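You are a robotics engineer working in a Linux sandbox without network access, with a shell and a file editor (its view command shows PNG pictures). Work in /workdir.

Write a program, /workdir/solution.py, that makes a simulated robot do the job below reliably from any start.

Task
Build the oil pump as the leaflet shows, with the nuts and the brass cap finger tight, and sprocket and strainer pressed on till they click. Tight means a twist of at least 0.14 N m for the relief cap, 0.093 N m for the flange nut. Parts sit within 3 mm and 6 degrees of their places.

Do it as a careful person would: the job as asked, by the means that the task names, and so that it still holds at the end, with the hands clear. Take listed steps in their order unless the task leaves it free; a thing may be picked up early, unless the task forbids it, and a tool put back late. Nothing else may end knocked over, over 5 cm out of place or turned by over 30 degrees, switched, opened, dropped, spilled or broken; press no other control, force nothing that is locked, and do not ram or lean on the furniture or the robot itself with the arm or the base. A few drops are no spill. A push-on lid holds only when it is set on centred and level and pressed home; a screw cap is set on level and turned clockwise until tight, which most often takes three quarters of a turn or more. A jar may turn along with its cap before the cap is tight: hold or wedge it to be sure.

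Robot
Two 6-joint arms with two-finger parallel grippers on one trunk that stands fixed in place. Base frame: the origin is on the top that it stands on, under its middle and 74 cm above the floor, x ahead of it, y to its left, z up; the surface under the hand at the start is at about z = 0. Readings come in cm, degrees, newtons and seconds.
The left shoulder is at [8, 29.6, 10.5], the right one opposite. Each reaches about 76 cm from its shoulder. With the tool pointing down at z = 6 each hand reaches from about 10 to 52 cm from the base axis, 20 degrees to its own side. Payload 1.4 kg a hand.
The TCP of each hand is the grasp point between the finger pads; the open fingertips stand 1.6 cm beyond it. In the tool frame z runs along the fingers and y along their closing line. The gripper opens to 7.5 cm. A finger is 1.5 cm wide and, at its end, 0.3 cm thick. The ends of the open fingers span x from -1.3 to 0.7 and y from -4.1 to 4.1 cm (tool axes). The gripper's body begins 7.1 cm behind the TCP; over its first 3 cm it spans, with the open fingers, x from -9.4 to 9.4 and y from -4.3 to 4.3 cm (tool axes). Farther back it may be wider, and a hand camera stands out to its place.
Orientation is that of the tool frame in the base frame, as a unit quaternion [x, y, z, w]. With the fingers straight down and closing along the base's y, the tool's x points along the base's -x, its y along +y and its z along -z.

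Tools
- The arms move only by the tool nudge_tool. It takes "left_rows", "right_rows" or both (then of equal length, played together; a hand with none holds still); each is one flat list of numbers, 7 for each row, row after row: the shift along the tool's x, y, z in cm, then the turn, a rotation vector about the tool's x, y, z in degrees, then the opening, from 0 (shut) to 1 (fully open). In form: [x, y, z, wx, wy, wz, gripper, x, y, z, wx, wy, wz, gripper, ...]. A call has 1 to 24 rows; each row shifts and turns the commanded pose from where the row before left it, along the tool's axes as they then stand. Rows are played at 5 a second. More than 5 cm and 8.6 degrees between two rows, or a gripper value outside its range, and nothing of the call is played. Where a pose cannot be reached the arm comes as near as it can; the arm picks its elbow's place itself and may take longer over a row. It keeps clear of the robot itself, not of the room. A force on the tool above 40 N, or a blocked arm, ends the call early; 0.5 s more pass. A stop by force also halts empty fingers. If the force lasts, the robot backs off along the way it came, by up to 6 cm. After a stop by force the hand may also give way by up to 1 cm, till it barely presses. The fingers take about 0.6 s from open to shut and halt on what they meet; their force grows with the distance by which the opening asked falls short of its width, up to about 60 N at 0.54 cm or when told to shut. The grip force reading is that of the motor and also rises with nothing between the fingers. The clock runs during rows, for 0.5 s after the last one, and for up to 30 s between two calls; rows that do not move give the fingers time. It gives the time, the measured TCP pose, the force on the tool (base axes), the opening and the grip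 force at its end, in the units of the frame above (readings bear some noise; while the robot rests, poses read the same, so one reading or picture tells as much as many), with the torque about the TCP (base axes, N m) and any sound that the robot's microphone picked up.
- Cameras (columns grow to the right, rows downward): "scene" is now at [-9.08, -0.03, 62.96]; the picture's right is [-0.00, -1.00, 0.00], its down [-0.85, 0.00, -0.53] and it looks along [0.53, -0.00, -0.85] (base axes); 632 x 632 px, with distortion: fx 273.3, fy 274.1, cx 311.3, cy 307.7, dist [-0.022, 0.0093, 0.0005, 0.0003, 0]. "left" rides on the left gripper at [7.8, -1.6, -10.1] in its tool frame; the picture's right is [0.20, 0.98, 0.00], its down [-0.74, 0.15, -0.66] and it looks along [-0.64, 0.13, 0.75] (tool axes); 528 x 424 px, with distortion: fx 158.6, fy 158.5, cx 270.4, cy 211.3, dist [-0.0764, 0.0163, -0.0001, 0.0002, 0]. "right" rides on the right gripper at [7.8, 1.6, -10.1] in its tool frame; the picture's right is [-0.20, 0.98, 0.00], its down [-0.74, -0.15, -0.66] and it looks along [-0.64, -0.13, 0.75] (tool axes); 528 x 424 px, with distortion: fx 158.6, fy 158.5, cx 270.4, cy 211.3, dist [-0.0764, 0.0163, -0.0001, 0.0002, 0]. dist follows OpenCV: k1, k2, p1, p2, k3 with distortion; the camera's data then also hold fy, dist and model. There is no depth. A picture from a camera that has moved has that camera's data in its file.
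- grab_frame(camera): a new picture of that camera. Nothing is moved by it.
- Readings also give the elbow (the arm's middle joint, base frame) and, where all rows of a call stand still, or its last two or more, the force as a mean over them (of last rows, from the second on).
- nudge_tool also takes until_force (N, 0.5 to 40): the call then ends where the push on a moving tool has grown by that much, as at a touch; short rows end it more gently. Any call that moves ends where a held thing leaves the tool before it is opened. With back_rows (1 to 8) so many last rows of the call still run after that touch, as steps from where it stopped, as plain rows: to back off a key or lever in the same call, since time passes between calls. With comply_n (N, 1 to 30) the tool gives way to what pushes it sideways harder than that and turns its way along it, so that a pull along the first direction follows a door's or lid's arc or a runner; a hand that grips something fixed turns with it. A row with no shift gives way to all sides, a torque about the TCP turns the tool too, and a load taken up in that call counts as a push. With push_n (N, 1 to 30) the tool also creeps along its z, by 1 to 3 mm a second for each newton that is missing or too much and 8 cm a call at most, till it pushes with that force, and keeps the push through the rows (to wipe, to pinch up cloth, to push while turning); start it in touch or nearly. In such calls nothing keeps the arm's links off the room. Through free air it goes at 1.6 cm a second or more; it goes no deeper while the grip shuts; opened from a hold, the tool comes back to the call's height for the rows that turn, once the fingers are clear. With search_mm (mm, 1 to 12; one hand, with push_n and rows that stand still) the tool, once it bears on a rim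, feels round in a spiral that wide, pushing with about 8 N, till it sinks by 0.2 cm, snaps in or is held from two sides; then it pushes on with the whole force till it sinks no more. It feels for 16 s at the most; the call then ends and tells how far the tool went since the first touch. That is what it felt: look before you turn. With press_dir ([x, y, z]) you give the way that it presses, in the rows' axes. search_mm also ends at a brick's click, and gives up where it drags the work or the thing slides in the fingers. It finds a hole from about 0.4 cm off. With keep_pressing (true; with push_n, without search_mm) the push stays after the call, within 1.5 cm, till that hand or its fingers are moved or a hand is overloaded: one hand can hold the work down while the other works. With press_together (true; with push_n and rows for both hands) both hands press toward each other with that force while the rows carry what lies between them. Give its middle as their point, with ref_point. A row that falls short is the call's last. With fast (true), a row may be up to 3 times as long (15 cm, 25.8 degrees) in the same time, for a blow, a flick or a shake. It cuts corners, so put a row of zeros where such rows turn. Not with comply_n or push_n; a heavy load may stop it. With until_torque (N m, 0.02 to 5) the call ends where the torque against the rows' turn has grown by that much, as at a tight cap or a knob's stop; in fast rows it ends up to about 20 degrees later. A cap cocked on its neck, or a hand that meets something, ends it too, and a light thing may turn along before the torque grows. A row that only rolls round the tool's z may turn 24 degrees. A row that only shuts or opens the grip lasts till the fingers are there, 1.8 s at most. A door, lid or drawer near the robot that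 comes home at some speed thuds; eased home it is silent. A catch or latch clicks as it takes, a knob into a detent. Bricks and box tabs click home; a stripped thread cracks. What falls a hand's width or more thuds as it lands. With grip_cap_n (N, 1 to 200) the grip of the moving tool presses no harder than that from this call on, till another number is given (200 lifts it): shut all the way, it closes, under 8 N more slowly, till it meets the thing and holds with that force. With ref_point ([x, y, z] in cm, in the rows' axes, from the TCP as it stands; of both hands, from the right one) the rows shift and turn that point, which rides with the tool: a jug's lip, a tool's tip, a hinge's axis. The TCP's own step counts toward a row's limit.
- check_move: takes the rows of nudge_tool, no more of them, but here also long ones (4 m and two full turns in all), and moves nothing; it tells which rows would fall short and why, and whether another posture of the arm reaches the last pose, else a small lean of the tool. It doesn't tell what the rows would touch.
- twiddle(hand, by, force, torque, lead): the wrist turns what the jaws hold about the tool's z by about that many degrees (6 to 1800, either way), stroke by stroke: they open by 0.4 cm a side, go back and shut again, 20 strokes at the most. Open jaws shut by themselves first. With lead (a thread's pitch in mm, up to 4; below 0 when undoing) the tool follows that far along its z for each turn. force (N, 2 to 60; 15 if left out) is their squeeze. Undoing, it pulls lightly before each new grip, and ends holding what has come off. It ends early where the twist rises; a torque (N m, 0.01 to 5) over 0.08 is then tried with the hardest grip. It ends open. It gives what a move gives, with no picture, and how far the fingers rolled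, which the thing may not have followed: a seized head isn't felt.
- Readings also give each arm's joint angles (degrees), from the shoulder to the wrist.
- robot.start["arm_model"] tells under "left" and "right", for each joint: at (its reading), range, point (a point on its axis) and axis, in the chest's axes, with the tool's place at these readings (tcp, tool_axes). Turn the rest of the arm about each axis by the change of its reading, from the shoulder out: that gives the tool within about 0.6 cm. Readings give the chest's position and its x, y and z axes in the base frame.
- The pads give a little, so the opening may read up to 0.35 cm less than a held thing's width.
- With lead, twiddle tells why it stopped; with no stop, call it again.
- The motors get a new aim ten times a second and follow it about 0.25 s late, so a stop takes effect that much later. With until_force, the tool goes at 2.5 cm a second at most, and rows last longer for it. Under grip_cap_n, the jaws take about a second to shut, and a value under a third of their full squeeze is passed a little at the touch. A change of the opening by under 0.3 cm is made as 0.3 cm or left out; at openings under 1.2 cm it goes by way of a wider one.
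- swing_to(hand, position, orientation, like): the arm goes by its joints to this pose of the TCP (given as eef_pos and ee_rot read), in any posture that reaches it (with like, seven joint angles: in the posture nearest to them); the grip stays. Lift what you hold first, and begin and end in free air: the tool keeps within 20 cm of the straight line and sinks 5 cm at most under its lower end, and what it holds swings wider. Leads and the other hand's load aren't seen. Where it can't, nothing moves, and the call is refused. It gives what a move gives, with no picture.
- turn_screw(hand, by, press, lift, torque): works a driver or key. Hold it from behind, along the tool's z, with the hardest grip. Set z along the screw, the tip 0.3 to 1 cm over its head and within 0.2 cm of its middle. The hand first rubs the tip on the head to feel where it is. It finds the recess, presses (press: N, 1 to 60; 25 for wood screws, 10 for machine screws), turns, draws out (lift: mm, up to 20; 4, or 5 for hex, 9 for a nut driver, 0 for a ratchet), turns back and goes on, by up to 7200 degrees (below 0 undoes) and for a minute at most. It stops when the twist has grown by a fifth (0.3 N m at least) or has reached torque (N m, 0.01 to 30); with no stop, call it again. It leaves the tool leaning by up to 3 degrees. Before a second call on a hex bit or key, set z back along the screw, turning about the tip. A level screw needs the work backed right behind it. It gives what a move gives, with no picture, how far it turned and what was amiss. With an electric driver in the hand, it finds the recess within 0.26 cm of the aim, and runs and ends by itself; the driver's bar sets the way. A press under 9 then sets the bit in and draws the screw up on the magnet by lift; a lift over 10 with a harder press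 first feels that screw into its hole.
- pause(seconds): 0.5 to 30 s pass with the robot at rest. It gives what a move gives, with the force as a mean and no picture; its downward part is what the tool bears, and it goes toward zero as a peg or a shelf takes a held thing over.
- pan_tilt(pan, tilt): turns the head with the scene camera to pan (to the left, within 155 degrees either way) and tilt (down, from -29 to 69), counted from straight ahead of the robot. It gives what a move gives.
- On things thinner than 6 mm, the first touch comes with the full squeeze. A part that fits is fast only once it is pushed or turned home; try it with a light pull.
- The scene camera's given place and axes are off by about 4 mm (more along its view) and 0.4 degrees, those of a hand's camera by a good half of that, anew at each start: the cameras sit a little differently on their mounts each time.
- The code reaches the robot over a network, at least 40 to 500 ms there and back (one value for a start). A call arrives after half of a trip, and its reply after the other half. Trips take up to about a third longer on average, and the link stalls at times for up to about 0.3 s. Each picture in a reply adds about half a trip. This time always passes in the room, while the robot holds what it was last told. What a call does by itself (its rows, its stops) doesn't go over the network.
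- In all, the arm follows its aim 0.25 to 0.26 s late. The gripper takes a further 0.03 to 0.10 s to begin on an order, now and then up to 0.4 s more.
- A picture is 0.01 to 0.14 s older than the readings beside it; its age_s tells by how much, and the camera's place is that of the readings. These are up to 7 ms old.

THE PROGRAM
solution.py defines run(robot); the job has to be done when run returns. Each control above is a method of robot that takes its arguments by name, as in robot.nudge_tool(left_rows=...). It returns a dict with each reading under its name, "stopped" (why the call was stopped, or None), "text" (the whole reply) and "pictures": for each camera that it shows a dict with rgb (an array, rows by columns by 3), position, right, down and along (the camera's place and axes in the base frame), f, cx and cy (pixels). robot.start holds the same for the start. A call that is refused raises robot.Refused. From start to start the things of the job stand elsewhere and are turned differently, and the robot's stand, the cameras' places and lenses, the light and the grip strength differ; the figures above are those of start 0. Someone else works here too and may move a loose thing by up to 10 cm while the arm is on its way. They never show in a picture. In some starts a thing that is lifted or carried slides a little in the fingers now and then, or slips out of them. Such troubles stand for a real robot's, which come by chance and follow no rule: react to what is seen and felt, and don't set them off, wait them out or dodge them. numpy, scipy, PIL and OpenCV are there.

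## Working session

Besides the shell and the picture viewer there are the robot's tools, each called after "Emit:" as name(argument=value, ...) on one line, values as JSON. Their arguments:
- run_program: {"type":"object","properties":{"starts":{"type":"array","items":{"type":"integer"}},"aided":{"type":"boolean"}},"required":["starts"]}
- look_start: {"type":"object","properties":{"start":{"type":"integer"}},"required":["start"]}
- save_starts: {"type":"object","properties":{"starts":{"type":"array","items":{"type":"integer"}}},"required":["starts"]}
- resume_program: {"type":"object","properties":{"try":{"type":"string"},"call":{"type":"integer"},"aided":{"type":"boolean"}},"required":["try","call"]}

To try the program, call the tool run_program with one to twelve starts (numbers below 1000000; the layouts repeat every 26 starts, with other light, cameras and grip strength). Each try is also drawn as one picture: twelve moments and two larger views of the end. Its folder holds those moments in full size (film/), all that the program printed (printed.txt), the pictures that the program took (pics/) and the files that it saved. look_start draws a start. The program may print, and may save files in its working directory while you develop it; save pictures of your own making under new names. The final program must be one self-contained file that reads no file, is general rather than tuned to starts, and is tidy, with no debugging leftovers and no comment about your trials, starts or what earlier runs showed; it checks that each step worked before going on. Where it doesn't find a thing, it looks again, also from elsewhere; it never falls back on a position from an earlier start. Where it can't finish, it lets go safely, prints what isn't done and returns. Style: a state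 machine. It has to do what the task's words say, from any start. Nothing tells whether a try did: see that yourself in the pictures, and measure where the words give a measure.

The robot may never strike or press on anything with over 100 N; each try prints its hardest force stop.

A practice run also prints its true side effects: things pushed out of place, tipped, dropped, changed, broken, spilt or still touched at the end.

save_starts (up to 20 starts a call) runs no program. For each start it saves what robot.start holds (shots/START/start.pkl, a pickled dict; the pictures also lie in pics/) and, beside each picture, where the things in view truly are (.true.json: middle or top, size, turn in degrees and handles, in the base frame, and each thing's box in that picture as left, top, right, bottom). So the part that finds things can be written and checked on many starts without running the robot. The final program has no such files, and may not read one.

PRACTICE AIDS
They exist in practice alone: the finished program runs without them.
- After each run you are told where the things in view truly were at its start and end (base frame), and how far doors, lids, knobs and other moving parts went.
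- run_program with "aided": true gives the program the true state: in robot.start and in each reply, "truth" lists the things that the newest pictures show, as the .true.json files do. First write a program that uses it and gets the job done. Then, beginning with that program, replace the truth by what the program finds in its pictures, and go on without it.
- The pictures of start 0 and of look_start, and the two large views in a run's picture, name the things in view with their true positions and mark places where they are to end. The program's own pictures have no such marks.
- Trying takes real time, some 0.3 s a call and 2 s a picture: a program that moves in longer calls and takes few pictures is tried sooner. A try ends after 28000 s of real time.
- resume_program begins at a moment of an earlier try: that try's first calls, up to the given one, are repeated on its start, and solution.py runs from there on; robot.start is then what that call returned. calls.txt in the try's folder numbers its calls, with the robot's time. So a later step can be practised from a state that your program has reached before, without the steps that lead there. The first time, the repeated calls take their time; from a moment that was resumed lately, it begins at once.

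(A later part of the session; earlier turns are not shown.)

```bash
cd /workdir && cat src/p91_hands.py
```

```text
# ---------------------------------------------------------------------------
# Handling: taking, setting down, setting in, pressing and screwing
# ---------------------------------------------------------------------------

HOVER, EMPTY_GRIP = 0.3, 0.25
GUIDED_DEPTH, HEIGHT_TOLERANCE, ON_AXIS = 0.25, 0.22, 0.7
FEELING_FORCE, SLIDING_FORCE = 12.0, 4.0
RUNNING_SQUEEZE, RUNNING_TORQUE, FULL_SQUEEZE = 25, 0.15, 60
# Two rounds of tries to get a part in: shifted along the camera's view and across it (cm), and turned.
PECKS = (((0, 0, 0), (0, 0, 1), (0.17, 0, -1), (-0.17, 0, 2)),
         ((0, 0, 0), (0.34, 0, 0.5), (-0.34, 0, 0), (0, 0.15, 0), (0, -0.15, 0)))
PADS = shift(pad_point(0.25))
# How far a part may have moved between the pads: along the tool's axes (cm), and about its x and y (degrees).
HELD_FAST, SLID, SWUNG = (0.1, 0.03, 0.07, 0.3, 1), (0.3, 0.03, 0.3, 0.4, 2), (0.08, 0.03, 0.08, 0.4, 5)


class Fitter:
    def __init__(self, bench, lookout):
        self.bench, self.lookout = bench, lookout

    def find_again(self, arm, thing, view):
        """Finds a part anew in a near view; gives the frame and the doubt with which it was looked for."""
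        pivot = resting_pivot(*thing.shape)
        doubt = resting_doubt(thing.kind, thing.pose, 0.3, 3) + np.diag(np.diag(arm.doubt_about(pivot)) * (0, 0, 1, 1, 1, 0))
        found = best_fit(thing.solid, [thing.pose], view, doubt, pivot, self.bench.shapes(thing))
        if found.support < 0.6 * thing.support:
            raise Setback(f"the {thing.kind.name} is no longer where it was seen")
        thing.pose = found.pose
        return pivot, doubt

    def slide(self, thing, touch):
        """Slides a part over the bench under the tips of the shut fingers."""
        arm, way = touch.arm, (touch.target - thing.pose)[:3, 3]
        arm.opening = touch.opening
        self.bench.travel(arm, LIFT @ thing.pose @ touch.tool)
        self.find_again(arm, thing, arm.look())
        arm.move(shift(0, 0, HOVER) @ thing.pose @ touch.tool, pace=1)
        arm.settle(shift(0, 0, HOVER) @ thing.pose @ touch.tool, 0.15, 3)
        with contextlib.suppress(FellShort):
            for _ in range(3):
                arm.bear_down(FINGERTIP, SLIDING_FORCE + min(self.bench.setbacks, 5))
        arm.move(shift(way) @ arm.goal, pace=0.5)
        thing.pose = touch.target
        arm.relax()
        arm.move(LIFT @ arm.goal, pace=1)

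    def take(self, thing, grasp):
        """Goes in to a part with two looks on the way, grips it and lifts it."""
        arm = grasp.arm
        arm.opening = grasp.opening
        self.bench.travel(arm, backed_off(thing.pose @ grasp.tool))
        far = arm.look()
        pivot, doubt = self.find_again(arm, thing, far)
        arm.move(backed_off(thing.pose @ grasp.tool, 1.2), pace=1.5)
        thing.pose = fit(*thing.shape, [far, arm.look()], doubt + covariance((0, 0, 0.12, 0, 0, 0)),
                         pivot, self.bench.shapes(thing), (3, 2, 1.5, 1.5)).pose
        self.grip(thing, grasp, unit(far.eye - thing.middle))
        self.bench.loose.remove(thing)
        arm.move(LIFT @ arm.goal, pace=1)

    def grip(self, thing, grasp, line_of_sight):
        """Shuts the hand on a part; where it meets a wider place lower down, the part is nearer than it seemed."""
        arm = grasp.arm
        for nearer in (0, 0.25, 0.25):
            if nearer:
                arm.set_opening(grasp.opening)
                thing.pose = shift(nearer * line_of_sight) @ thing.pose
            arm.move(thing.pose @ grasp.tool, pace=1)
            arm.settle(thing.pose @ grasp.tool, 0.07, 3)
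            arm.set_opening(0, grip_cap_n=thing.kind.squeeze)
            if arm.width - grasp.width < 0.15:
                break
        if not -0.32 < arm.width - grasp.width < 0.15:
            raise Setback(f"the grip on the {thing.kind.name} reads {arm.width} cm instead of {grasp.width} cm")
        slip = (inverse(arm.pose) @ thing.pose @ grasp.tool @ PADS - PADS)[:3, 3]
        thing.pose = shift(slip * (1, 0, 1)) @ inverse(grasp.tool)
        arm.load = thing

    def regrip(self, thing):
        """Takes hold again of a part that stands in its seat. Gives the grasp."""
        errands = (Errand(thing.pose[None], sure=sure) for sure in (True, False))
        grasp = next(filter(None, (choose_grasp(self.bench, thing, errand, self.bench.arms) for errand in errands)), None)
        if grasp is None:
            raise Setback(f"no hand has room to grip the {thing.kind.name} again")
        arm = grasp.arm
        arm.opening = grasp.opening
        self.bench.travel(arm, backed_off(thing.pose @ grasp.tool))
        self.lookout.look(arm)
        arm.settle(backed_off(thing.pose @ grasp.tool), 0.15, 2)
        self.grip(thing, grasp, UP)
        self.bench.fixed.remove(thing)
        return grasp

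    def fit_load(self, arm, view, pose, doubt=None):
        """The fit, in the tool frame, of the part in the hand: close to a pose there, or within a wider doubt of it."""
        if arm.width < EMPTY_GRIP:
            raise Setback(f"the {arm.load.kind.name} has slipped out")
        tool = view.pose @ inverse(arm.mount)
        solid, spin, others = arm.load.solid, 1.0 if arm.load.kind.period else 0.3, self.bench.shapes()
        if doubt:
            found = best_fit(solid, [tool @ pose], view, (*doubt, spin), tool @ PADS, others, 1500)
        else:
            found = fit(solid, tool @ pose, [view], (*HELD_FAST, spin), tool @ PADS, others, (3, 2, 1.5, 1.5))
        found.pose = inverse(tool) @ found.pose
        return found

    def look_at_load(self, arm, view):
        """Finds how the part sits in the fingers; tells whether the view leaves no doubt about that."""
        kept, slid = (self.fit_load(arm, view, arm.load.pose, doubt) for doubt in (None, SLID))
        gain = (slid.support - kept.support) * (min(kept.count, slid.count) > 40)
        arm.load.pose = slid.pose if gain > 0.08 and slid.support > 0.55 else kept.pose
        return kept.count <= 40 or (gain < 0.05 and kept.support > 0.45)

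    def find_load(self, arm):
        """Looks at the part in the hand and, where it may have slid or swung, again before another background."""
        pose, views = arm.load.pose, [self.lookout.look(arm)]
        if self.look_at_load(arm, views[0]):
            return
        arm.move(LIFT @ arm.goal @ shift(0, 1, 0), pace=1.5)
        views.append(self.lookout.look(arm))
        guesses_ = [(0.0, pose)] + [(0.04, self.fit_load(arm, view, pose, SLID).pose) for view in views]
        guesses_ += [(0.14, self.fit_load(arm, views[1], PADS @ turn_y(swing) @ inverse(PADS) @ pose, SWUNG).pose)
                     for swing in (-26, -12, 12, 26)]
        options = []
        for handicap, guess in guesses_:
            first, second = (self.fit_load(arm, view, guess) for view in views)
            if not handicap or second.count > 40:
                options.append((math.sqrt(first.support * second.support) - handicap, second.pose))
        arm.load.pose = max(options, key=lambda option: option[0])[1]

    def bring(self, arm, pose):
        """Brings the part in the hand to a pose nearby."""
        tool = pose @ inverse(arm.load.pose)
        arm.move(tool, pace=1.5)
        arm.settle(tool, point=arm.load.pose[:3, 3])

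    def lower(self, arm, pose, lag=0.9):
        """Lets the part in the hand down, straight through a pose, till the hand trails its goal by lag."""
        for _ in range(14):
            trailing = (arm.pose - arm.goal)[:3, 3]
            if trailing[2] > lag or (trailing[2] > 0 and length(trailing) > 1.2):
                return
            miss = pose[:3, 3] - arm.load_pose[:3, 3]
            in_the_air = trailing[2] < lag / 2 and length(trailing) < 0.8 and miss[2] < 0.1
            arm.move(shift(*miss[:2] * in_the_air / 2, -lag / 2) @ arm.goal)
        raise Setback(f"the {arm.load.kind.name} met nothing on its way down")

    def push(self, arm, step, limit):
        """Bears down on the part, harder whenever it does not give, up to a limit or till it clicks."""
        force = 5.0
        for _ in range(25):
            before = arm.pose[2, 3]
            arm.bear_down(arm.load.pose[:3, 3], force)
            force += 3 * (before - arm.pose[2, 3] < 0.2)
            if force > limit or (step.clicks and arm.heard_click):
                break
        arm.bear_down(arm.load.pose[:3, 3], 2)

    def seen_foot(self, arm):
        """Where the part's foot is, going by a picture of it and the pump body, since the arm bends under load."""
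        view, body = arm.look(), self.bench.body
        found = fit(BODY, body.pose, [view], (0.15, 0.15, 0.15, 0.6, 0.6, 0.6), shift(arm.pose[:3, 3]),
                    self.bench.shapes(body) + [(arm.load.solid, arm.load_pose)], (5, 4, 3, 2, 1.5, 1.5))
        if found.support > 0.45 and found.count > 40:
            view.pose = body.pose @ inverse(found.pose) @ view.pose
        self.look_at_load(arm, view)
        return (view.pose @ inverse(arm.mount) @ arm.load.pose)[:3, 3]

    def let_go(self, arm, thing, width):
        """Opens the hand as far as there is room, without leaving it wedged, and draws it back."""
        opening = free_opening(self.bench, arm, arm.pose, width, thing) or width + 0.6
        arm.load = None
        arm.set_opening(min(opening, width + 1.2))
        if arm.width < arm.opening - 0.4:
            arm.set_opening(arm.width - 0.12)
        self.draw_back(arm)

    def draw_back(self, arm, rise=STAND_OFF):
        """Takes the hand away along its fingers, or else upward, as far as the arm allows."""
        for share in (1, 0.6, 0.3):
            for pose in (backed_off(arm.goal, rise * share), shift(0, 0, rise * share) @ arm.goal)[bool(arm.load):]:
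                if ease(arm.joints_at(pose)) > 0:
                    with contextlib.suppress(FellShort):
                        return arm.move(pose, pace=1)

    def set_down(self, grasp):
        """Lays the part in the hand on the bench: as planned or, if it has slid too far for that, as it hangs."""
        arm, thing, pose = grasp.arm, grasp.arm.load, grasp.target
        joints = arm.joints_at(pose @ inverse(thing.pose))
        if not (ease(joints) > 2 and self.bench.clearance(arm, joints, grasp.width)[0] > -0.1):
            pose = pose @ grasp.tool @ thing.pose
            pose = shift(0, 0, -apply(pose, thing.solid.corners)[:, 2].min()) @ pose
        self.bench.travel(arm, shift(0, 0, 1.0) @ pose @ inverse(thing.pose))
        self.look_at_load(arm, arm.look())
        self.bring(arm, shift(0, 0, HOVER) @ pose)
        self.lower(arm, pose, 0.5)
        arm.relax()
        thing.pose = pose
        self.bench.loose.append(thing)
        self.let_go(arm, thing, arm.width)

    def set_in(self, arm, step, seat):
        """Sets the part in the hand onto its seat."""
        def above(height):
            return shift(0, 0, height - step.home) @ seat

        self.bench.travel(arm, above(step.clear + 0.8) @ inverse(arm.load.pose))
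        arm.heard_click, force = False, FEELING_FORCE
        for pecks in PECKS:
            if pecks is not PECKS[0]:
                self.bring(arm, above(step.clear + 0.8))
            self.find_load(arm)
            if step.clear > step.mouth:
                self.bring(arm, above(step.clear + HOVER))
            for along, across, spin in pecks:
                aside = apply(turn_z(bearing(arm.pose[:3, 1])), (across, along, 0))
                mouth = shift(aside) @ above(step.mouth) @ turn_z(spin * (8 if step.kind is SHORT else 0.5))
                foot = self.peck(arm, step, mouth, min(force, step.force))
                is_in = foot[2] < step.deep and length((foot - seat[:3, 3])[:2]) < ON_AXIS
                if is_in and (not step.pitch or self.start_thread(arm)):
                    return
                force += 2
        raise Setback(f"the {step.kind.name} does not go in")

    def peck(self, arm, step, mouth, force):
        """Lowers the part through a pose and pushes: with a force, and once it is guided, harder. Gives its foot."""
        self.bring(arm, shift(0, 0, HOVER) @ mouth)
        self.look_at_load(arm, self.lookout.look(arm))
        arm.settle(shift(0, 0, HOVER) @ mouth @ inverse(arm.load.pose), point=arm.load.pose[:3, 3])
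        self.lower(arm, mouth)
        foot = self.seen_foot(arm)
        for guided in (False, True):
            if foot[2] > step.rest + HEIGHT_TOLERANCE / 2 and (foot[2] < step.mouth - GUIDED_DEPTH) == guided:
                self.push(arm, step, step.force if guided else force)
                foot = self.seen_foot(arm)
        return foot

    def start_thread(self, arm):
        """Gives the part in the hand its first turn under a light push; tells whether it then stands a light pull."""
        arm.bear_down(arm.load.pose[:3, 3], 6)
        arm.move(*(turn_about(arm.load_pose[:3, 3], -angle * UP) @ arm.goal for angle in np.linspace(0, FIRST_TURN, 12)))
        arm.relax()
        low = arm.pose
        arm.move(shift(0, 0, 1.4) @ low, pace=0.5)
        held = arm.pose[2, 3] - low[2, 3] < 0.7
        if held:
            arm.move(low, pace=0.5)
        return held

    def see_seated(self, arm, thing, *other_poses):
        """The fit of a part on its seat, seen from where the hand is, or None if it does not show."""
        doubt = (0.05, 0.05, 0.25, 0.5, 0.5, min(thing.kind.period / 5, 3 if thing.kind is LID else 15) + 0.01)
        view = self.lookout.look(arm)
        found = best_fit(thing.solid, [thing.pose, *other_poses], view, doubt, others=self.bench.shapes(thing), tries=1500)
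        return found if found.support > 0.42 and found.count > 25 else None

    def look_over(self, arm, thing, seat):
        """The lowest fit of a part on its seat, seen from other sides too unless it shows at home; or None."""
        fits, eyes = [], []
        while arm:
            found = self.see_seated(arm, thing, shift(0, 0, seat[2, 3] - thing.pose[2, 3]) @ thing.pose)
            if found and found.pose[2, 3] > seat[2, 3] - 0.3:
                fits.append(found)
            eyes.append(apply(arm.pose, arm.mount[:3, 3]))
            enough = len(eyes) > 3 or any(found.pose[2, 3] < seat[2, 3] + HEIGHT_TOLERANCE for found in fits)
            arm = None if enough else self.lookout.face(thing.middle, self.bench.arms, eyes)
        return min(fits, key=lambda found: found.pose[2, 3], default=None)

    def screw(self, step, thing, seat):
        """Runs a part down its thread, stroke by stroke, and tightens it. Gives the grasp that did it."""
        grasp, least, most = choose_turning(self.bench, thing, seat)
        arm, sweep = grasp.arm, min((most - least - 10) // 60 * 60, 180)
        first, last = (least + most + sweep) / 2, (least + most - sweep) / 2

        def tool(heading, rise):
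            return shift(0, 0, rise) @ seat @ turn_z(heading) @ grasp.tool

        def swing(start, end, rise, pace, **options):
            arm.move(*tool(np.linspace(start, end, int(abs(end - start) / pace) + 2)[1:], rise), **options)

        def look():
            seen = straying(thing.pose, (self.see_seated(arm, thing) or thing).pose)
            thing.pose = thing.pose @ shift(0, 0, seen[2]) @ turn_z(seen[5] * (abs(seen[5]) > 10))

        def on_flats():
            return first + 5 - (first + 5 - bearing((inverse(seat) @ thing.pose)[:3, 0])) % 60

        arm.opening, slowly, misses = grasp.opening, False, 0
        self.bench.travel(arm, tool(on_flats(), TURNING_STAND_OFF))
        look()
        arm.move(tool(on_flats(), TURNING_STAND_OFF))
        for stroke in range(int(12 * 360 / sweep)):
            start, rise = on_flats(), max(thing.pose[2, 3] - step.home, 0.0)
            arm.move(tool(start, rise), pace=1)
            arm.settle(tool(start, rise), 0.12, 2)
            arm.set_opening(0, grip_cap_n=FULL_SQUEEZE if slowly else RUNNING_SQUEEZE)
            if not 0.85 * grasp.width < arm.width < 1.35 * grasp.width:
                misses += 1
                if misses > 2:
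                    raise Setback(f"the {step.kind.name} is not on its thread")
                arm.set_opening(grasp.opening)
                look()
                continue
            try:
                if slowly:
                    swing(start, last, rise - 0.1, 4, until_torque=step.torque)
                else:
                    swing(start, last, rise - 0.3, 22, fast=True, until_torque=RUNNING_TORQUE)
                slowly |= rise < step.pitch / 4
            except Tightened:
                if slowly:
                    thing.pose = shift(0, 0, rise) @ seat @ turn_z(straying(tool(0, 0), arm.pose)[5])
                    self.let_go(arm, thing, grasp.opening - 0.6)
                    return grasp
                slowly = True
            end = last + wrap(difference(tool(last, 0), arm.pose)[5] - 90) + 90
            thing.pose = shift(0, 0, rise - step.pitch * (start - end) / 360) @ seat @ turn_z(end)
            arm.opening = grasp.opening
            arm.move(tool(end, rise), tool(end, rise))
            swing(end, on_flats(), rise, 22, fast=True)
            if slowly or stroke % 2:
                look()
        raise Setback(f"the {step.kind.name} does not get tight")
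```

```bash
cd /workdir && cat src/p7_bench.py src/p8_plan.py
```

```text
# ---------------------------------------------------------------------------
# The bench: what stands on it, and ways for the arms between those things
# ---------------------------------------------------------------------------

ROOM_ON_THE_WAY, LEAST_ROOM = 1.5, 0.6
CRUISING_HEIGHT = 6.0
CM_PER_DEGREE = np.array([0.4, 0.4, 0.4, 0.2, 0.16, 0.12])


class Bench:
    def __init__(self, arms):
        self.arms = arms
        self.body = None
        self.feet = [Thing(ARM_FOOT, shift(arm_root(arm.side) * (1, 1, 0)), leeway=0.5) for arm in arms]
        self.fixed = [Thing(POLE_FOOT, np.eye(4))]
        self.bounds = [Thing(POLE, np.eye(4))]
        self.loose = []
        self.setbacks = 0

    def shapes(self, *but):
        return [thing.shape for thing in self.fixed + self.loose if thing not in but]

    def in_workplace(self, points):
        return np.all(np.abs(apply(inverse(self.body.pose), points)[..., :2]) < WORKPLACE, -1)

    def room_at(self, points, *but):
        """How far some points are from the nearest thing."""
        return np.min([thing.solid.distance(apply(inverse(thing.pose), points))
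                       for thing in self.fixed + self.loose + self.feet if thing not in but], 0)

    def clearance(self, arm, joints, opening, load=None, ignore=()):
        """How near the arm comes to anything at each of some sets of motor angles, up to a few cm."""
        postures = np.atleast_2d(np.nan_to_num(joints))
        centres, radii = arm.balls_at(postures, opening, load)
        radii = np.broadcast_to(radii, centres.shape[:-1])
        gaps = np.minimum(centres[..., 2] - radii, 3.0)
        upper_arm = unit(centres[:, 1:2] - centres[:, :1])
        from_shoulder = centres - centres[:, :1] + 8 * upper_arm
        from_itself = np.minimum(np.linalg.norm(np.cross(from_shoulder, upper_arm), axis=-1) - 4.8,
                                 np.linalg.norm(from_shoulder, axis=-1) - 7.3) - radii
        gaps[:, LINK_BALLS:] = np.minimum(gaps, from_itself)[:, LINK_BALLS:]
        for thing in self.fixed + self.loose + self.feet + self.bounds:
            near = np.linalg.norm(centres - thing.middle, axis=-1) - radii < thing.solid.radius + 3.0
            near[:, :UPPER_ARM_BALLS] &= thing not in self.feet
            if thing not in ignore and near.any():
                distance = thing.solid.distance(apply(inverse(thing.pose), centres[near]))
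                gaps[near] = np.minimum(gaps[near], distance - radii[near] - thing.leeway)
        for other in self.arms:
            if other is not arm:
                places, sizes = other.balls_at(PARKED, FULL_OPENING)
                distance, nearest = cKDTree(places).query(centres, distance_upper_bound=14)
                gaps = np.minimum(gaps, distance - np.r_[sizes, 0][nearest] - radii - 1.5)
        least, by_trunk = gaps.min(1), centres[:, LINK_BALLS:, 0].min(1) < 20
        daring = 0.6 * min(self.setbacks, 3)
        least[by_trunk] = np.minimum(least[by_trunk], guard_gap(arm.side, postures[by_trunk], opening) + daring)
        for barred in arm.barred + arm.shunned:
            least = np.minimum(least, np.linalg.norm((postures - barred) * CM_PER_DEGREE, axis=1) - 1.2)
        return np.where(np.isnan(joints).any(-1), -np.inf, least)

    def clear_way(self, arm, goal):
        """Waypoints, as motor angles, for a way to the goal that passes over the parts and clear of everything."""
        ends, opening = np.array([arm.aim, goal]), arm.width if arm.load else max(arm.width, arm.opening)
        room_at_ends = self.clearance(arm, ends, opening, arm.load)
        tools = link_frames(arm.side, ends)[6]
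        centres, radii = arm.balls_at(ends, opening, arm.load)
        climbs = np.maximum(CRUISING_HEIGHT - (centres[..., 2] - radii).min(1), 0)

        def is_clear(a, b, room, widening=0.1):
            path = np.linspace(a, b, int(np.abs(b - a) @ CM_PER_DEGREE) + 3)
            away = np.abs(path[:, None] - ends).max(-1)
            needed = np.minimum((room_at_ends - 0.15 + widening * away).min(1), room)
            return np.all(self.clearance(arm, path, opening, arm.load) >= needed)

        @lru_cache
        def above(end, rise, room):
            """The nearest posture above an end that has room all round and a clear way to it, or else the end."""
            frame = shift(tools[end, :3, 3]) @ turn_z(arm.side * ends[end, 0])
            out, aside, lean = combinations((0, -2, -5, -9, -14, 3, 7), (0, -3, 3, -7, 7), (0, 10, -10, 20, 35))
            poses = frame @ shift(out, aside, climbs[end] + rise) @ turn_y(-lean) @ inverse(frame) @ tools[end]
            postures = joints_for(arm.side, poses[np.argsort(np.hypot(out, aside) + np.abs(lean) / 8)])
            postures = postures[ease(postures) > min(0, ease(ends[end]) - 1)]
            postures = postures[self.clearance(arm, postures, opening, arm.load) > room][:40]
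            return next((joints for demand in ((room, 0.1), (room, 0.025), (room, 0), (0, 0)) for joints in postures
                         if is_clear(ends[end], joints, *demand)), ends[end])

        for room, share, rise in itertools.product((ROOM_ON_THE_WAY, LEAST_ROOM), (0, 0.3, 0.6, 1.0), (0, 3, 7, 12)):
            first, last = above(0, rise, room), above(1, rise, room)
            inner = [joints + share * np.r_[0, (DRAWN_IN - joints)[1:5], 0] for joints in (first, last)]
            for way in ([first, np.mean(inner, 0), last], [first, *inner, last]) if share else ([first, last],):
                if all(is_clear(a, b, room) for a, b in zip(way, way[1:])):
                    return [b for a, b in zip([ends[0], *way], way) if min(length(b - a), length(b - goal)) > 0.1] + [goal]
        raise NoWay(f"the {arm.name} arm has no free way")

    def route(self, arm, goal, further=()):
        """A clear way to the goal that the robot allows too, along with further postures there."""
        for _ in range(5):
            way = self.clear_way(arm, goal)
            if any(not other.is_parked for other in self.arms if other is not arm) or arm.is_allowed(way, further):
                return way
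            if min(length((arm.barred[-1] - joints) * CM_PER_DEGREE) for joints in (goal, *further)) < 0.5:
                break
        raise NoWay(f"the robot bars the {arm.name} arm's way")

    def has_way(self, arm, tool):
        """Whether the arm can get to a tool pose, with a little room to correct it."""
        try:
            return bool(self.route(arm, arm.joints_at(backed_off(tool)), arm.joints_at(shift(*circle(0.3, corners=4).T, -0.2) @ tool)))
        except NoWay:
            return False

    def park(self, *but):
        for arm in self.arms:
            if arm not in but and not arm.is_parked:
                arm.follow(self.route(arm, PARKED))

    def travel(self, arm, goal):
        """Takes the arm to a pose, with the other one parked."""
        self.park(arm)
        joints = arm.joints_at(goal)
        if not ease(joints) > -1:
            raise Setback(f"the {arm.name} arm does not reach its goal")
        arm.follow(self.route(arm, joints), 2.5 if arm.load else ROW_SHIFT)
        if not arm.load:
            arm.renew_aim()
# ---------------------------------------------------------------------------
# Choosing a hand and a grip that serve both where a part lies and where it goes
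# ---------------------------------------------------------------------------

STAND_OFF, TURNING_STAND_OFF = 3.5, 3.0
LEAST_EASE, FOLDED = 4.0, 148.0
LOOK_AHEAD, LOOKING_HEIGHT = 14, 9.5
HANDOVER = np.array([30.0, 0.0, 0.0])
FINGERTIP = np.array([0.15, 0.0, 1.5])
SLIDING_WAY = 7.0
LIFT = shift(0, 0, 2.0)


def pad_point(depth):
    return np.array([0.1 - 0.25 * depth, 0.0, 1.05 - depth])


def backed_off(tool, distance=STAND_OFF):
    return tool @ shift(0, 0, -distance)


@lru_cache(maxsize=None)
def grips(kind):
    """The tool's poses in a part's frame that grip it, with the width and the merit of each, and whether it is sure."""
    found = []
    for hold, lean, depth in itertools.product(kind.holds, np.arange(-180, 180, 7.5), (0, 0.35, 0.8, 1.3)):
        tool = turn_y(-lean) @ POINTING_DOWN @ shift(-pad_point(depth))
        tools = shift(hold.offset, 0, hold.height) @ turn_z(np.array(hold.sides)) @ tool
        balls = np.vstack([finger_balls(hold.width + 0.2), hand_balls(0, hold.width)])
        way_in = backed_off(tools[0], np.linspace(-0.1, STAND_OFF, 8))
        if np.all(kind.solid.distance(apply(way_in, balls[:, :3])) > balls[:, 3]):
            merit = hold.merit + 1.5 * min(depth, 0.8) - abs(lean - 8) / 12
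            found += [(tool, hold.width, merit, hold.merit > -1.5 and 0 <= lean <= kind.lean) for tool in tools]
    return tuple(np.array(column) for column in zip(*found))


def comfort(arm, *tools, straight=False):
    """How well the arm takes up each of some tool poses, if need be with a straight wrist, and further ones by them."""
    joints = arm.joints_at(tools[0])
    spare = np.where(straight & (np.abs(joints[..., 4] - 90) > 25), 0, ease(joints))
    for more in tools[1:]:
        able = spare > LEAST_EASE
        spare[able] = np.minimum(spare[able], ease(arm.joints_at(more[able])) + LEAST_EASE / 2)
    merit = np.minimum(spare, 15) / 8 - np.abs(joints[..., 4] - 90) / 25 - (joints[..., 5] / 80) ** 2
    merit -= np.maximum(joints[..., 2] + joints[..., 3] / 2 - FOLDED, 0) / 8
    return np.where(spare > LEAST_EASE, merit, -np.inf)


@dataclass(eq=False)
class Grasp:
    arm: Arm
    tool: np.ndarray
    width: float
    opening: float
    target: np.ndarray
    merit: float


@dataclass
class Errand:
    """The poses to any of which a part is to go, the stations by it that it has to pass, and whether in a sure grip."""
    targets: np.ndarray
    stations: tuple = ()
    sure: bool = False


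def free_opening(bench, arm, tool, width, thing):
    """The widest useful opening with which the hand can go in to a thing or out from it, or None."""
    way = arm.joints_at(np.r_[backed_off(tool, np.linspace(0, STAND_OFF, 4)), [LIFT @ tool]])
    for spare in (1.8, 1.1, 0.6):
        if all(bench.clearance(arm, way, width + extra, ignore=[thing]).min() > 0.05 for extra in (spare, 0)):
            return min(width + spare, FULL_OPENING)
    return None


def choose_grasp(bench, thing, errand, arms, start=None):
    """The best grasp that does an errand with a thing, or would do it from a start; or None.

    After setbacks it is less particular about which is the best, so that it does not try the same again.
    """
    tools, widths, merits, sure = grips(thing.kind)
    tools, widths, merits = (column[sure >= errand.sure] for column in (tools, widths, merits))
    random, whim = np.random.default_rng(bench.setbacks), np.clip((bench.setbacks - 1) / 4, 0, 1)
    options = []
    for arm in arms:
        picks = (thing.pose if start is None else start) @ tools
        taking = random.normal(merits + random.normal(0, 3 * whim), whim) + comfort(arm, picks, backed_off(picks), LIFT @ picks)
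        for width in np.unique(widths):
            some = np.flatnonzero(np.isfinite(taking) & (widths == width) & (picks[:, 2, 2] < -0.3))
            some = some[bench.clearance(arm, arm.joints_at(picks[some]), width + 0.6, ignore=[thing]) > 0.05]
            places = errand.targets @ tools[some, None]
            further = [errand.targets @ station @ tools[some, None] for station in errand.stations]
            placing = comfort(arm, places, LIFT @ places, backed_off(places), *further, straight=errand.sure)
            total = taking[some, None] + 1.5 * placing
            order = np.argsort(-total, axis=None)[:np.isfinite(total).sum()]
            options += itertools.islice(
                (Grasp(arm, tools[some[g]], width, opening, errand.targets[t], total[g, t])
                 for g, t in clear_ones(bench, arm, places, order, width + 0.6, thing)
                 for opening in [free_opening(bench, arm, picks[some[g]], width, thing)]
                 if opening and all(free_opening(bench, arm, ends[g, t], width, thing) for ends in (places, *further[1:]))), 1)
    return max(options, key=lambda grasp: grasp.merit, default=None)


def clear_ones(bench, arm, tools, order, opening, thing):
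    """Yields, in the given order, the indices of those tool poses at which the arm touches nothing."""
    for first in range(0, min(len(order), 6000), 150):
        index = np.unravel_index(order[first:first + 150], tools.shape[:-2])
        clear = bench.clearance(arm, arm.joints_at(tools[index]), opening, ignore=[thing]) > 0.05
        yield from np.transpose(index)[clear]


def resting_places(bench, thing, start):
    """Yields, for one free spot on the bench after another, poses in which a thing from a start can be laid there."""
    tilt = float(tilt_of(start))
    spin = turn_y(-tilt) @ turn_z(-bearing(start[:3, 2])) @ shift(-apply(start, thing.solid.middle)) @ start
    spots = np.column_stack(combinations(np.arange(14, 55, 3.0), np.arange(-40, 57, 3.0), [0.5]))
    spots = spots[bench.in_workplace(spots) & (bench.room_at(spots, thing) > 4)]
    outline = apply(inverse(thing.pose), thing.balls()[:, :3])
    given = []
    for spot, rest in itertools.product(sorted(spots, key=lambda spot: length(spot - HANDOVER)), thing.kind.tilts):
        if rest > tilt + 10 or len(given) > 20 or any(rest == other and length(spot - near) < 8 for near, other in given):
            continue
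        poses = turn_z(np.array(ALL_ROUND)) @ turn_y(rest) @ spin
        poses = shift(*spot[:2], -apply(poses[0], thing.solid.corners)[:, 2].min()) @ poses
        poses = poses[bench.room_at(apply(poses, outline), thing).min(1) > 2]
        if len(poses) >= 4:
            given.append((spot, rest))
            yield poses


def choose_place(bench, grasp, start):
    """Where the part in the hand, which was taken from a start, can be laid on the bench."""
    arm, thing = grasp.arm, grasp.arm.load
    for poses in resting_places(bench, thing, start):
        tools = poses @ grasp.tool
        merits = comfort(arm, tools, LIFT @ tools, backed_off(tools))
        for k in np.argsort(-merits)[:np.isfinite(merits).sum()]:
            if free_opening(bench, arm, tools[k], grasp.width, thing):
                return poses[k]
    return start


def choose_relay(bench, thing, errand, arms):
    """A grasp that lays a thing elsewhere on the bench, so that a hand can do the errand from there; or None.

    Where the errand will take any grip, another lie is worth a try even if it is not that good.
    """
    if not (choose_grasp(bench, thing, Errand(thing.pose[None]), arms)
            and choose_grasp(bench, thing, errand, bench.arms, errand.targets[0])):
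        return None
    fallback = None
    for poses in resting_places(bench, thing, thing.pose):
        for _ in range(8 if tilt_of(poses[0]) > 10 or thing.kind is LID else 2):
            grasp = choose_grasp(bench, thing, Errand(poses), arms) if len(poses) else None
            if grasp is None:
                break
            if choose_grasp(bench, thing, errand, bench.arms, grasp.target):
                return grasp
            if fallback is None and length(difference(thing.pose, grasp.target) * (1, 1, 1, 0.2, 0.2, 0.2)) > 12:
                fallback = grasp
            poses = poses[np.linalg.norm(turn_of(poses @ inverse(grasp.target)), axis=1) > 20]
    return None if errand.sure else fallback


def touch_points(thing):
    """Where fingertips get a purchase on top of a thing: in the mouths of its widest bores, or else over its holds."""
    bores = [layer for layer, _ in thing.solid.layers if layer.hole and not 20 < tilt_of(thing.pose) < 160]
    spots = [(*bore_.outline.mean(0), 0) for bore_ in bores if np.ptp(bore_.outline[:, 1]) > 1]
    for spot in apply(thing.pose, spots or [(hold.offset, 0, hold.height) for hold in thing.kind.holds]):
        near = [z for x, y, z in apply(thing.pose, thing.solid.points) if math.dist((x, y), spot[:2]) < 1.2]
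        yield np.array([*spot[:2], max(near, default=spot[2])])


def choose_slide(bench, thing, arms):
    """A touch of the shut fingers' tips on top of a thing that slides it to where a hand can grip it; or None."""
    leans, rolls = combinations(np.arange(0, 71, 5), (0, 90, -90))
    ways = np.c_[circle(SLIDING_WAY, corners=16), np.zeros(16)]
    for way in sorted(ways, key=lambda way: length(thing.middle + way - HANDOVER)):
        slides = shift(np.linspace(0, way, 8))
        target = slides[-1] @ thing.pose
        room = bench.room_at(apply(slides, thing.balls()[:, :3]), thing).min(1)
        if room.min() < min(room[0], 1) - 0.1 or not choose_grasp(bench, thing, Errand(target[None]), bench.arms, target):
            continue
        options = []
        for arm, point in itertools.product(arms, touch_points(thing)):
            tools = (shift(point) @ turn_z(bearing(point - arm_root(arm.side)))
                     @ turn_y(-leans) @ POINTING_DOWN @ turn_z(rolls) @ shift(-FINGERTIP))
            merits = comfort(arm, tools, LIFT @ tools, slides[-1] @ tools) - leans / 10
            options += [Grasp(arm, inverse(thing.pose) @ tool, 0.0, 0.0, target, merit) for tool, merit in zip(tools, merits)
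                        if np.isfinite(merit) and bench.clearance(arm, arm.joints_at(slides @ tool), 0, ignore=[thing]).min() > 0.2]
        if options:
            return max(options, key=lambda grasp: grasp.merit)
    return None


def choose_turning(bench, thing, seat):
    """A grasp for turning a part about its seat, and the headings between which the hand can turn it."""
    tools, widths, merits, _ = grips(thing.kind)
    headings = np.arange(0, 720, 5)
    options = []
    for arm, k in itertools.product(bench.arms, np.flatnonzero((tools[:, 1, 1] > 0.99) & (tools[:, 2, 2] < -0.7))):
        places = seat @ turn_z(headings) @ tools[k]
        opening = widths[k] * 1.16 + 0.8
        free = np.isfinite(comfort(arm, places, shift(0, 0, TURNING_STAND_OFF) @ places))
        free[free] = bench.clearance(arm, arm.joints_at(places[free]), opening, ignore=[thing]) > 0.2
        for run, in ndimage.find_objects(ndimage.label(free)[0]):
            least, most = headings[run][[0, -1]]
            merit = merits[k] + min(most - least, 195) / 30 - (180 - tilt_of(tools[k])) / 10 - arm.is_parked / 2
            if most - least >= 70:
                options.append((Grasp(arm, tools[k], widths[k], opening, seat, merit), least, most))
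    if not options:
        raise Setback(f"no hand has room to turn the {thing.kind.name}")
    return max(options, key=lambda option: option[0].merit)


def viewpoints(bench, point, arms, used=()):
    """Yields arms and tool poses, the best first, whose camera sees a point from other sides than the used eyes."""
    distances, turns, pitches = combinations((20, 23, 30, 40), np.arange(-75, 76, 15), np.arange(-15, 56, 5))
    probes = np.r_[np.c_[circle(2.0, *point[:2], corners=4), np.full(4, point[2])], [point + 3 * UP]]
    screens = [thing for thing in bench.fixed + bench.loose + bench.feet if 4 < length(thing.middle - point) < 35]
    options = []
    for arm in arms:
        headings = bearing(point - arm_root(arm.side)) + turns
        cameras = shift(point) @ turn_z(headings) @ turn_y(-pitches - LOOK_AHEAD) @ shift(0, 0, distances)
        tools = cameras @ turn_y(LOOK_AHEAD) @ POINTING_DOWN @ shift(-arm.mount[:3, 3])
        merits = comfort(arm, tools) - np.abs(turns) / 30 - np.abs(pitches - 18) / 10 - distances / 3 - arm.is_parked
        for eye in used:
            merits -= np.maximum(45 - np.abs(wrap(headings - bearing(point - eye))), 0) / 8
        some = np.flatnonzero(np.isfinite(merits) & (tools[:, 2, 3] > LOOKING_HEIGHT))
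        some = some[bench.clearance(arm, arm.joints_at(tools[some]), FULL_OPENING) > ROOM_ON_THE_WAY]
        for k in some[np.argsort(-merits[some])[:60]]:
            sight = probes + np.linspace(0.02, 0.7, 24)[:, None, None] * (cameras[k, :3, 3] - probes)
            hidden = sum(thing.solid.contains(apply(inverse(thing.pose), sight)).any(0) for thing in screens)
            options.append((merits[k] - 6 * np.mean(hidden > 0), arm, tools[k]))
    for _, arm, tool in sorted(options, key=lambda option: -option[0]):
        yield arm, tool
```

```bash
cd /workdir && cat src/p6_arm.py src/p90_lookout.py
```

```text
# ---------------------------------------------------------------------------
# An arm. Its readings come from its motors, so it learns how far the hand lies
# off them from the pictures that its camera takes of the pump body.
# ---------------------------------------------------------------------------

class Setback(Exception):
    """A step did not work out."""


class NoWay(Setback):
    """An arm cannot get to where it should go."""


class FellShort(Setback):
    """The robot ended a move early, to keep clear of itself."""


class Tightened(Setback):
    """A turning hand was stopped by the twist that it met."""


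ROW_SHIFT, ROW_TURN, ROWS_IN_CALL = 4.0, 8.0, 24
HAND_MIDDLE = (-4.4, 0.0, -11.0)
SAG = np.array([0, 0.011, 0, 0.038, 0.06, 0])
SLACK = np.array([0.12, 0, 0, 0, 0.03, 0.065])
DRAG = np.array([0.1, 0.25, 0.15, 0.12, 0.12, 0.1])
JOINT_STIFFNESS = np.radians([80, 80, 80, 10, 10, 10])
# The errors: of the six joints' zeros, of the root's place and tilt, and of the hand in the present posture.
ZEROS, ROOT, POSTURE = slice(0, 6), slice(6, 11), slice(11, 17)
ERROR_MEAN = np.r_[np.zeros(6), 0, 0, -0.35, 0, -0.8, np.zeros(6)]
ERROR_SPREAD = np.r_[1.2, 0.6, 0.9, 2.0, 1.8, 2.6, 1.0, 0.6, 0.2, 0.25, 0.3, 0.05, 0.05, 0.05, 0.2, 0.2, 0.2]


class Arm:
    def __init__(self, robot, readings, name):
        self.robot, self.readings, self.name, self.side = robot, readings, name, SIDE[name]
        self.mount = camera_mount(self.side)
        self.errors, self.doubt = ERROR_MEAN.copy(), covariance(ERROR_SPREAD)
        self.slack, self.drag = np.zeros(6), np.zeros(6)
        self.aim = self.joints
        self.opening = FULL_OPENING
        self.load = None
        self.heard_click = False
        self.barred, self.shunned = [], []

    @property
    def joints(self):
        tool = shift(self.readings[self.name + "_eef_pos"])
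        tool[:3, :3] = Rotation.from_quat(self.readings[self.name + "_ee_rot"]).as_matrix()
        solved = joints_for(self.side, tool)
        read = np.delete(self.readings[self.name + "_joint angles"], 2)
        return solved if np.abs(solved - read).max() < 3 else read

    @property
    def width(self):
        return self.readings[self.name + "_grip_width"]

    @property
    def pose(self):
        return self.pose_at(self.joints + self.slack)

    @property
    def goal(self):
        return self.pose_at(self.aim + self.slack)

    @property
    def load_pose(self):
        return self.pose @ self.load.pose

    @property
    def is_parked(self):
        return length(self.aim - PARKED) < 1

    def _frames(self, errors):
        root = errors[ROOT]
        return (shift(root[:3]) @ turn_about(arm_root(self.side), (*root[3:], 0)),
                shift(errors[POSTURE][:3]) @ turn(errors[POSTURE][3:]))

    def _sag(self, joints):
        return -SAG * joint_motions(self.side, joints, HAND_MIDDLE)[..., 2]

    def pose_at(self, joints, errors=None):
        """Where the tool truly is at these motor angles."""
        errors = self.errors if errors is None else errors
        root, hand = self._frames(errors)
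        return root @ link_frames(self.side, joints + errors[ZEROS] + self._sag(joints))[6] @ hand

    def joints_at(self, pose):
        """The motor angles that truly bring the tool to a pose, or to each of many."""
        root, hand = self._frames(self.errors)
        joints = joints_for(self.side, inverse(root) @ pose @ inverse(hand)) - self.errors[ZEROS]
        return joints - self._sag(joints)

    def balls_at(self, joints, opening, load=None):
        carried = np.zeros((0, 4)) if load is None else load.balls()
        centres, radii = arm_balls(self.side, joints + self.errors[ZEROS] + self._sag(joints), opening, carried)
        return apply(self._frames(self.errors)[0], centres), radii

    def _path(self, waypoints, pace=ROW_SHIFT, swing=ROW_TURN):
        """The motor angles, from the aim on, that lead through waypoints by at most pace cm and swing degrees a row."""
        path = [self.aim]
        for waypoint in np.clip(waypoints, JOINT_LEAST, JOINT_MOST):
            if np.isnan(waypoint).any():
                raise Setback(f"the {self.name} arm is too short")
            steps = self._rows(np.linspace(path[-1], waypoint, 9))
            size = max(np.linalg.norm(steps[:, :3], axis=1).max() / pace, np.linalg.norm(steps[:, 3:6], axis=1).max() / swing)
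            path.extend(np.linspace(path[-1], waypoint, int(8 * size) + 2)[1:])

    def _rows(self, path):
        poses = link_frames(self.side, path)[6]
        steps = inverse(poses[:-1]) @ poses[1:]
        return np.c_[steps[:, :3, 3], turn_of(steps), np.full(len(steps), self.opening / FULL_OPENING)]

    def _bar(self, path, text):
        """Notes the posture of a path, if any, that the robot bars to keep clear of itself. Gives its row and shortfall."""
        short = re.search(r"row (\d+):[^)]*short by ([\d.]+) cm", text)
        if short:
            self.barred.append(path[int(short[1])])
        return short and (int(short[1]), float(short[2]))

    def is_allowed(self, waypoints, further=()):
        """Whether the robot would let the arm go through waypoints, and then to further postures nearby."""
        path = self._path(waypoints)
        path = np.vstack([path[np.unique(np.linspace(0, len(path) - 1, ROWS_IN_CALL - len(further)).round().astype(int))], *further])
        with contextlib.suppress(self.robot.Refused):
            return not self._bar(path, self.robot.check_move(**{self.name + "_rows": self._rows(path).ravel().tolist()})["text"])
        return True

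    def follow(self, waypoints, pace=ROW_SHIFT, **options):
        """Moves through motor angles, by at most pace cm a row."""
        path = self._path(waypoints, pace, ROW_TURN * (3 if "fast" in options else 1))
        for first in range(0, len(path) - 1, ROWS_IN_CALL):
            self._play(path[first:first + ROWS_IN_CALL + 1], options)

    def _play(self, path, options):
        rows, before = self._rows(path), self.joints
        reply = self.robot.nudge_tool(**{self.name + "_rows": rows.ravel().tolist()}, **options)
        self.readings.update(reply)
        after = self.joints
        passed = np.where(np.abs(path[1:] - path[-1]) > 0.6, path[1:], after)
        for change in np.diff(np.vstack([before, passed, after]), axis=0):
            self.slack = np.clip(self.slack - change, -SLACK, SLACK)
        for change in np.diff(path, axis=0):
            self.drag = np.clip(self.drag + change, -DRAG, DRAG)
        self._forget_posture(np.abs(after - before).sum())
        self.heard_click |= any(sound in str(reply.get("heard")) for sound in ("snap", "click"))
        self.aim = path[-1]
        if reply["stopped"] or "out of reach" in reply["text"]:
            self.aim = after
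            if reply["stopped"]:
                raise (Tightened if "torque grew" in reply["stopped"] else Setback)(reply["stopped"])
            short = self._bar(path, reply["text"])
            if short:
                row, shortfall = short
                share = min(shortfall / (length(rows[row - 1, :3]) + 0.01), 1)
                self.aim = path[row] + share * (path[row - 1] - path[row])
            raise FellShort(f"a move of the {self.name} arm fell short")

    def renew_aim(self):
        """Gives the motors a known aim; rows only change it, and their errors add up."""
        tool = link_frames(self.side, self.aim)[6]
        with contextlib.suppress(self.robot.Refused):
            self.readings.update(self.robot.swing_to(
                hand=self.name, position=tool[:3, 3].tolist(), like=list(self.readings[self.name + "_joint angles"]),
                orientation=Rotation.from_matrix(tool[:3, :3]).as_quat().tolist()))

    def _forget_posture(self, travel):
        kept = np.ones(len(self.errors))
        kept[POSTURE] = math.exp(-0.1 - travel / 60)
        self.errors = self.errors * kept
        self.doubt = self.doubt * np.outer(kept, kept) + covariance(ERROR_SPREAD * np.sqrt(1 - kept ** 2))

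    def move(self, *poses, pace=ROW_SHIFT, **options):
        """Moves the tool's goal through poses along straight lines."""
        line = [self.goal]
        for pose in poses:
            start, step = line[-1], difference(line[-1], pose)
            number = int(max(length(step[:3]) / pace, length(step[3:]) / (3 * ROW_TURN)) * 1.03) + 1
            line += [moved(start, step * (k + 1) / number) for k in range(number)]
        self.follow(self.joints_at(np.array(line[1:])) - self.slack, pace, **options)

    def settle(self, pose, within=0.05, tries=5, point=(0, 0, 0)):
        """Corrects for the joints' friction till a point of the tool is where the pose puts it."""
        for _ in range(tries):
            miss = apply(pose, point) - apply(self.pose, point)
            if length(miss * (1, 1, 0.5)) < within and length(difference(self.pose, pose)[3:]) < 1.0:
                return
            wanted = self.joints_at(pose)
            needed = wanted - self.joints - self.slack
            wanted += np.where(np.abs(needed) > 0.04, np.sign(needed) * (SLACK + DRAG), self.drag - self.slack)
            self.follow([wanted + 0.85 * np.clip(self.aim - self.joints - self.drag, -2, 2)])

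    def bear_down(self, point, force):
        """Aims the motors so that a point of the tool, which rests on something, presses straight down."""
        joints = self.joints
        torques = -force * joint_motions(self.side, joints, point)[:, 2] / 100
        self.follow([joints + torques / JOINT_STIFFNESS], 0.6)

    def relax(self):
        with contextlib.suppress(FellShort):
            self.follow([self.joints])

    def set_opening(self, opening, **options):
        self.opening = float(np.clip(opening, 0, FULL_OPENING))
        self.follow([self.aim], **options)

    def _picture(self):
        view = View(self.robot.grab_frame(camera=self.name)["pictures"][self.name])
        view.pose = self.mount
        view.usable[int(view.centre[1] + 0.3 * view.focal[1]):] = 0
        return view

    def look(self):
        """A picture from the hand's camera, with the hand's own parts left out."""
        view = self._picture()
        for layer, _ in fingers(round(self.width, 1)).layers:
            corners = np.vstack(layer.rings())
            if layer.low == FINGER[0][0]:
                corners = np.r_[corners, corners - (0, 0, 1.7)]
            cv2.fillConvexPoly(view.usable, cv2.convexHull(np.round(view.project(corners)).astype(np.int32)), 0)
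        view.usable = cv2.erode(view.usable, np.ones((3, 3), np.uint8))
        view.pose = self.pose @ self.mount
        return view

    def find_camera(self):
        """Finds how the camera sits on the hand from pictures of the fingers."""
        views, shapes = [], []
        for opening in (FULL_OPENING, 1.2, 3.4):
            self.set_opening(opening)
            views.append(self._picture())
            shapes.append(fingers(round(self.width, 2)))
        found = fit(shapes, np.eye(4), views, (0.17, 0.17, 0.17, 0.12, 0.12, 0.12), shift(views[0].eye),
                    reaches=(6, 5, 3, 2, 1.5, 1.5))
        if found.support > 0.4:
            self.mount = inverse(found.pose) @ self.mount

    def _slopes(self, frame):
        """How a thing would seem to stray, along and about a frame's axes, with each of the errors."""
        joints, tool = self.joints + self.slack, self.pose
        return np.column_stack([straying(frame, tool @ inverse(self.pose_at(joints, self.errors + 0.01 * nudge)) @ frame)
                                for nudge in np.eye(len(self.errors))]) / 0.01

    def doubt_about(self, frame):
        """The covariance with which a thing in a frame may seem to stray, for all that the arm knows."""
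        slopes = self._slopes(frame)
        return slopes @ self.doubt @ slopes.T

    def take_bearings(self, view, body, others=()):
        """Learns from where the pump body shows in a fresh view, and corrects the view's pose."""
        tool, slopes = self.pose, self._slopes(body)
        doubt = slopes @ self.doubt @ slopes.T
        found = fit(BODY, body, [view], doubt, body, others)
        if found.support < 0.62 or np.trace(doubt[:3, :3]) > 0.1:
            found = max(found, best_fit(BODY, [body], view, doubt, body, others), key=lambda one: one.support)
        if found.support < 0.5 or found.count < 80:
            return False
        gain = self.doubt @ slopes.T @ np.linalg.inv(doubt)
        self.errors = self.errors + gain @ straying(body, found.pose)
        self.doubt = self.doubt - gain @ (doubt - found.doubt) @ gain.T
        self.errors += gain @ (straying(body, found.pose) - straying(body, tool @ inverse(self.pose) @ body))
        view.pose = self.pose @ self.mount
        return True
# ---------------------------------------------------------------------------
# Looking: from the head for leads, then from a hand to tell what lies there
# ---------------------------------------------------------------------------

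HEAD_TILT = 54
MOST_VIEWS = 4
RACKS = ((LARGE_RACK, shift(-26.06, 4.06, 0)), (SMALL_RACK, shift(26.0, 4.3, 0)))


class Lookout:
    def __init__(self, robot, bench):
        self.robot, self.bench = robot, bench
        self.leads, self.visited = [], []

    def overview(self, pan):
        self.robot.pan_tilt(pan=pan, tilt=HEAD_TILT)
        view = View(self.robot.grab_frame(camera="scene")["pictures"]["scene"])
        for arm in self.bench.arms:
            view.leave_out(*arm.balls_at(arm.joints, FULL_OPENING))
        return view

    def find_fixtures(self):
        """Finds the pump body, the racks that flank it and the leaflet, with the arms swung aside if need be."""
        bench = self.bench
        for swing, pan in itertools.product((0, -35, 30), (20, -20, 55)):
            for arm in bench.arms:
                arm.follow([PARKED + (swing, 0, 0, 0, 0, 0)])
            body = find_body(self.overview(pan))
            view = self.overview(pan if body is None else bearing(body[:3, 3]))
            body = find_body(view)
            leaflet = None if body is None else find_leaflet(view, body)
            if leaflet is not None:
                bench.body = Thing(BODY, body)
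                bench.fixed += [bench.body, Thing(LEAFLET, leaflet, leeway=0.7)]
                bench.fixed += [Thing(rack, body @ pose, leeway=0.2) for rack, pose in RACKS]
                bench.bounds.append(Thing(BACK_WALL, body))
                return
        raise Setback("the pump body and the leaflet are not to be seen")

    def look(self, arm, bearings_within=28.0):
        """A view from a hand, which takes its bearings from the pump body if that is near."""
        view, body = arm.look(), self.bench.body
        if length(view.eye - body.middle) < bearings_within:
            carried = [(arm.load.solid, arm.load_pose)] if arm.load else []
            arm.take_bearings(view, body.pose, self.bench.shapes(body) + carried)
        return view

    def face(self, point, arms, used=()):
        """Brings a hand's camera before a point; gives its arm, or None if no arm gets there."""
        for arm, tool in itertools.islice(viewpoints(self.bench, point, arms, used), 0, 12, 4):
            arm.opening = FULL_OPENING
            try:
                self.bench.travel(arm, tool)
                return arm
            except NoWay:
                continue
        return None

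    def walk_round_body(self, arm):
        """Lets an arm take its bearings from three sides."""
        eyes = []
        while len(eyes) < 3 and self.face(self.bench.body.middle, [arm], eyes):
            eyes.append(self.look(arm, np.inf).eye)

    def fixtures(self):
        return [thing.shape for thing in self.bench.fixed + self.bench.feet]

    def note_leads(self, view, reach):
        """Notes the places of blobs that no known thing explains; gives the mask of what is hidden."""
        unseen = blind_spots(view, self.fixtures(), 0.6) | hidden_by(view, [thing.shape for thing in self.bench.loose], 1.2)
        self.leads += [place for _, place in blobs(view, unseen)
                       if self.bench.in_workplace(place) and length(place - view.eye) < reach]
        return unseen

    def inspect(self, place, arms, kinds):
        """Finds out anew what lies at a place. Gives the arm that looked, and the parts."""
        self.visited.append(place)
        arm = self.face(place, arms)
        if arm is None:
            return None, []
        view, parts = self.look(arm), []
        self.refit_racks(view, place)
        if blob_at(view, blind_spots(view, self.fixtures(), 0.3), place) is not None:
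            parts = self.make_out(arm, [view], place, [kind for kind in KINDS if kind in kinds])
        self.bench.loose = parts + [thing for thing in self.bench.loose if length((thing.middle - place)[:2]) > 2
                                    and all(length(thing.middle - part.middle) > 2.2 for part in parts)]
        self.note_leads(view, 35)
        return arm, parts

    def make_out(self, arm, views, place, kinds):
        """Looks from a second side, and from more while in doubt, to tell the parts at a place."""
        findings = []
        for turn_ in range(MOST_VIEWS):
            if turn_ != 1 and self.face(place, [arm], [view.eye for view in views]):
                views.append(self.look(arm))
            first = turn_ % len(views)
            parts = find_parts(views[first:] + views[:first], place, kinds, self.fixtures())
            findings += [parts] * bool(parts)
            if (parts and parts[0].certain) or (turn_ and not findings):
                return parts
        return findings[-1]

    def refit_racks(self, view, place):
        for thing in self.bench.fixed:
            if thing.solid in (LARGE_RACK, SMALL_RACK) and length(thing.middle - place) < thing.solid.radius + 8:
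                found = best_fit(thing.solid, [thing.pose], view, (0.5, 0.5, 0.02, 0.02, 0.02, 0.7),
                                 others=self.bench.shapes(thing), tries=1000)
                if found.support > 0.5 and found.count > 60:
                    thing.pose = found.pose

    def missing(self, kinds, certain=False):
        """Those of the kinds, some of which may be listed more than once, that are not known to lie about."""
        return Counter(kinds) - Counter(thing.kind for thing in self.bench.loose if thing.certain >= certain)

    def in_doubt(self, kinds):
        """Whether a part of these kinds may lie elsewhere than it is thought to."""
        return self.missing(kinds, certain=True) or self.bench.setbacks > 3

    def follow_leads(self, kinds):
        while self.in_doubt(kinds):
            self.leads = [lead for lead in self.leads
                          if all(length((lead - place)[:2]) > 2.5 for place in self.visited)
                          and all(length((lead - thing.middle)[:2]) > max(2.0, thing.solid.radius * 0.7)
                                  for thing in self.bench.loose)]
            if not self.leads:
                return
            last = self.visited[-1] if self.visited else self.bench.body.middle
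            self.inspect(min(self.leads, key=lambda lead: length(lead - last)), self.bench.arms, kinds)

    def search(self, kinds):
        """Follows up all leads, and then looks over the whole workplace, till parts of these kinds are known."""
        bench = self.bench
        bench.park()
        self.leads, self.visited = [], []
        view = self.overview(bearing(bench.body.middle))
        unseen = self.note_leads(view, np.inf)
        self.follow_leads(kinds)
        grid = np.column_stack(combinations(np.arange(-48, 49, 16), (-26, -12, 2, 16), [PART_LEVEL]))
        grid = apply(bench.body.pose, grid)
        hidden = view.sample(view.project(grid), cv2.blur(unseen.astype(np.float32), (41, 41)))
        sweep = list(grid[np.argsort(-hidden)])
        too_many = Counter(thing.kind for thing in bench.loose) - Counter(kinds)
        for thing in sorted(bench.loose, key=lambda thing: -thing.support):
            sweep.insert(0 if thing.kind in too_many else 10, thing.middle)
        while sweep and self.missing(kinds):
            self.inspect(sweep.pop(0), bench.arms, kinds)
            self.follow_leads(kinds)
```

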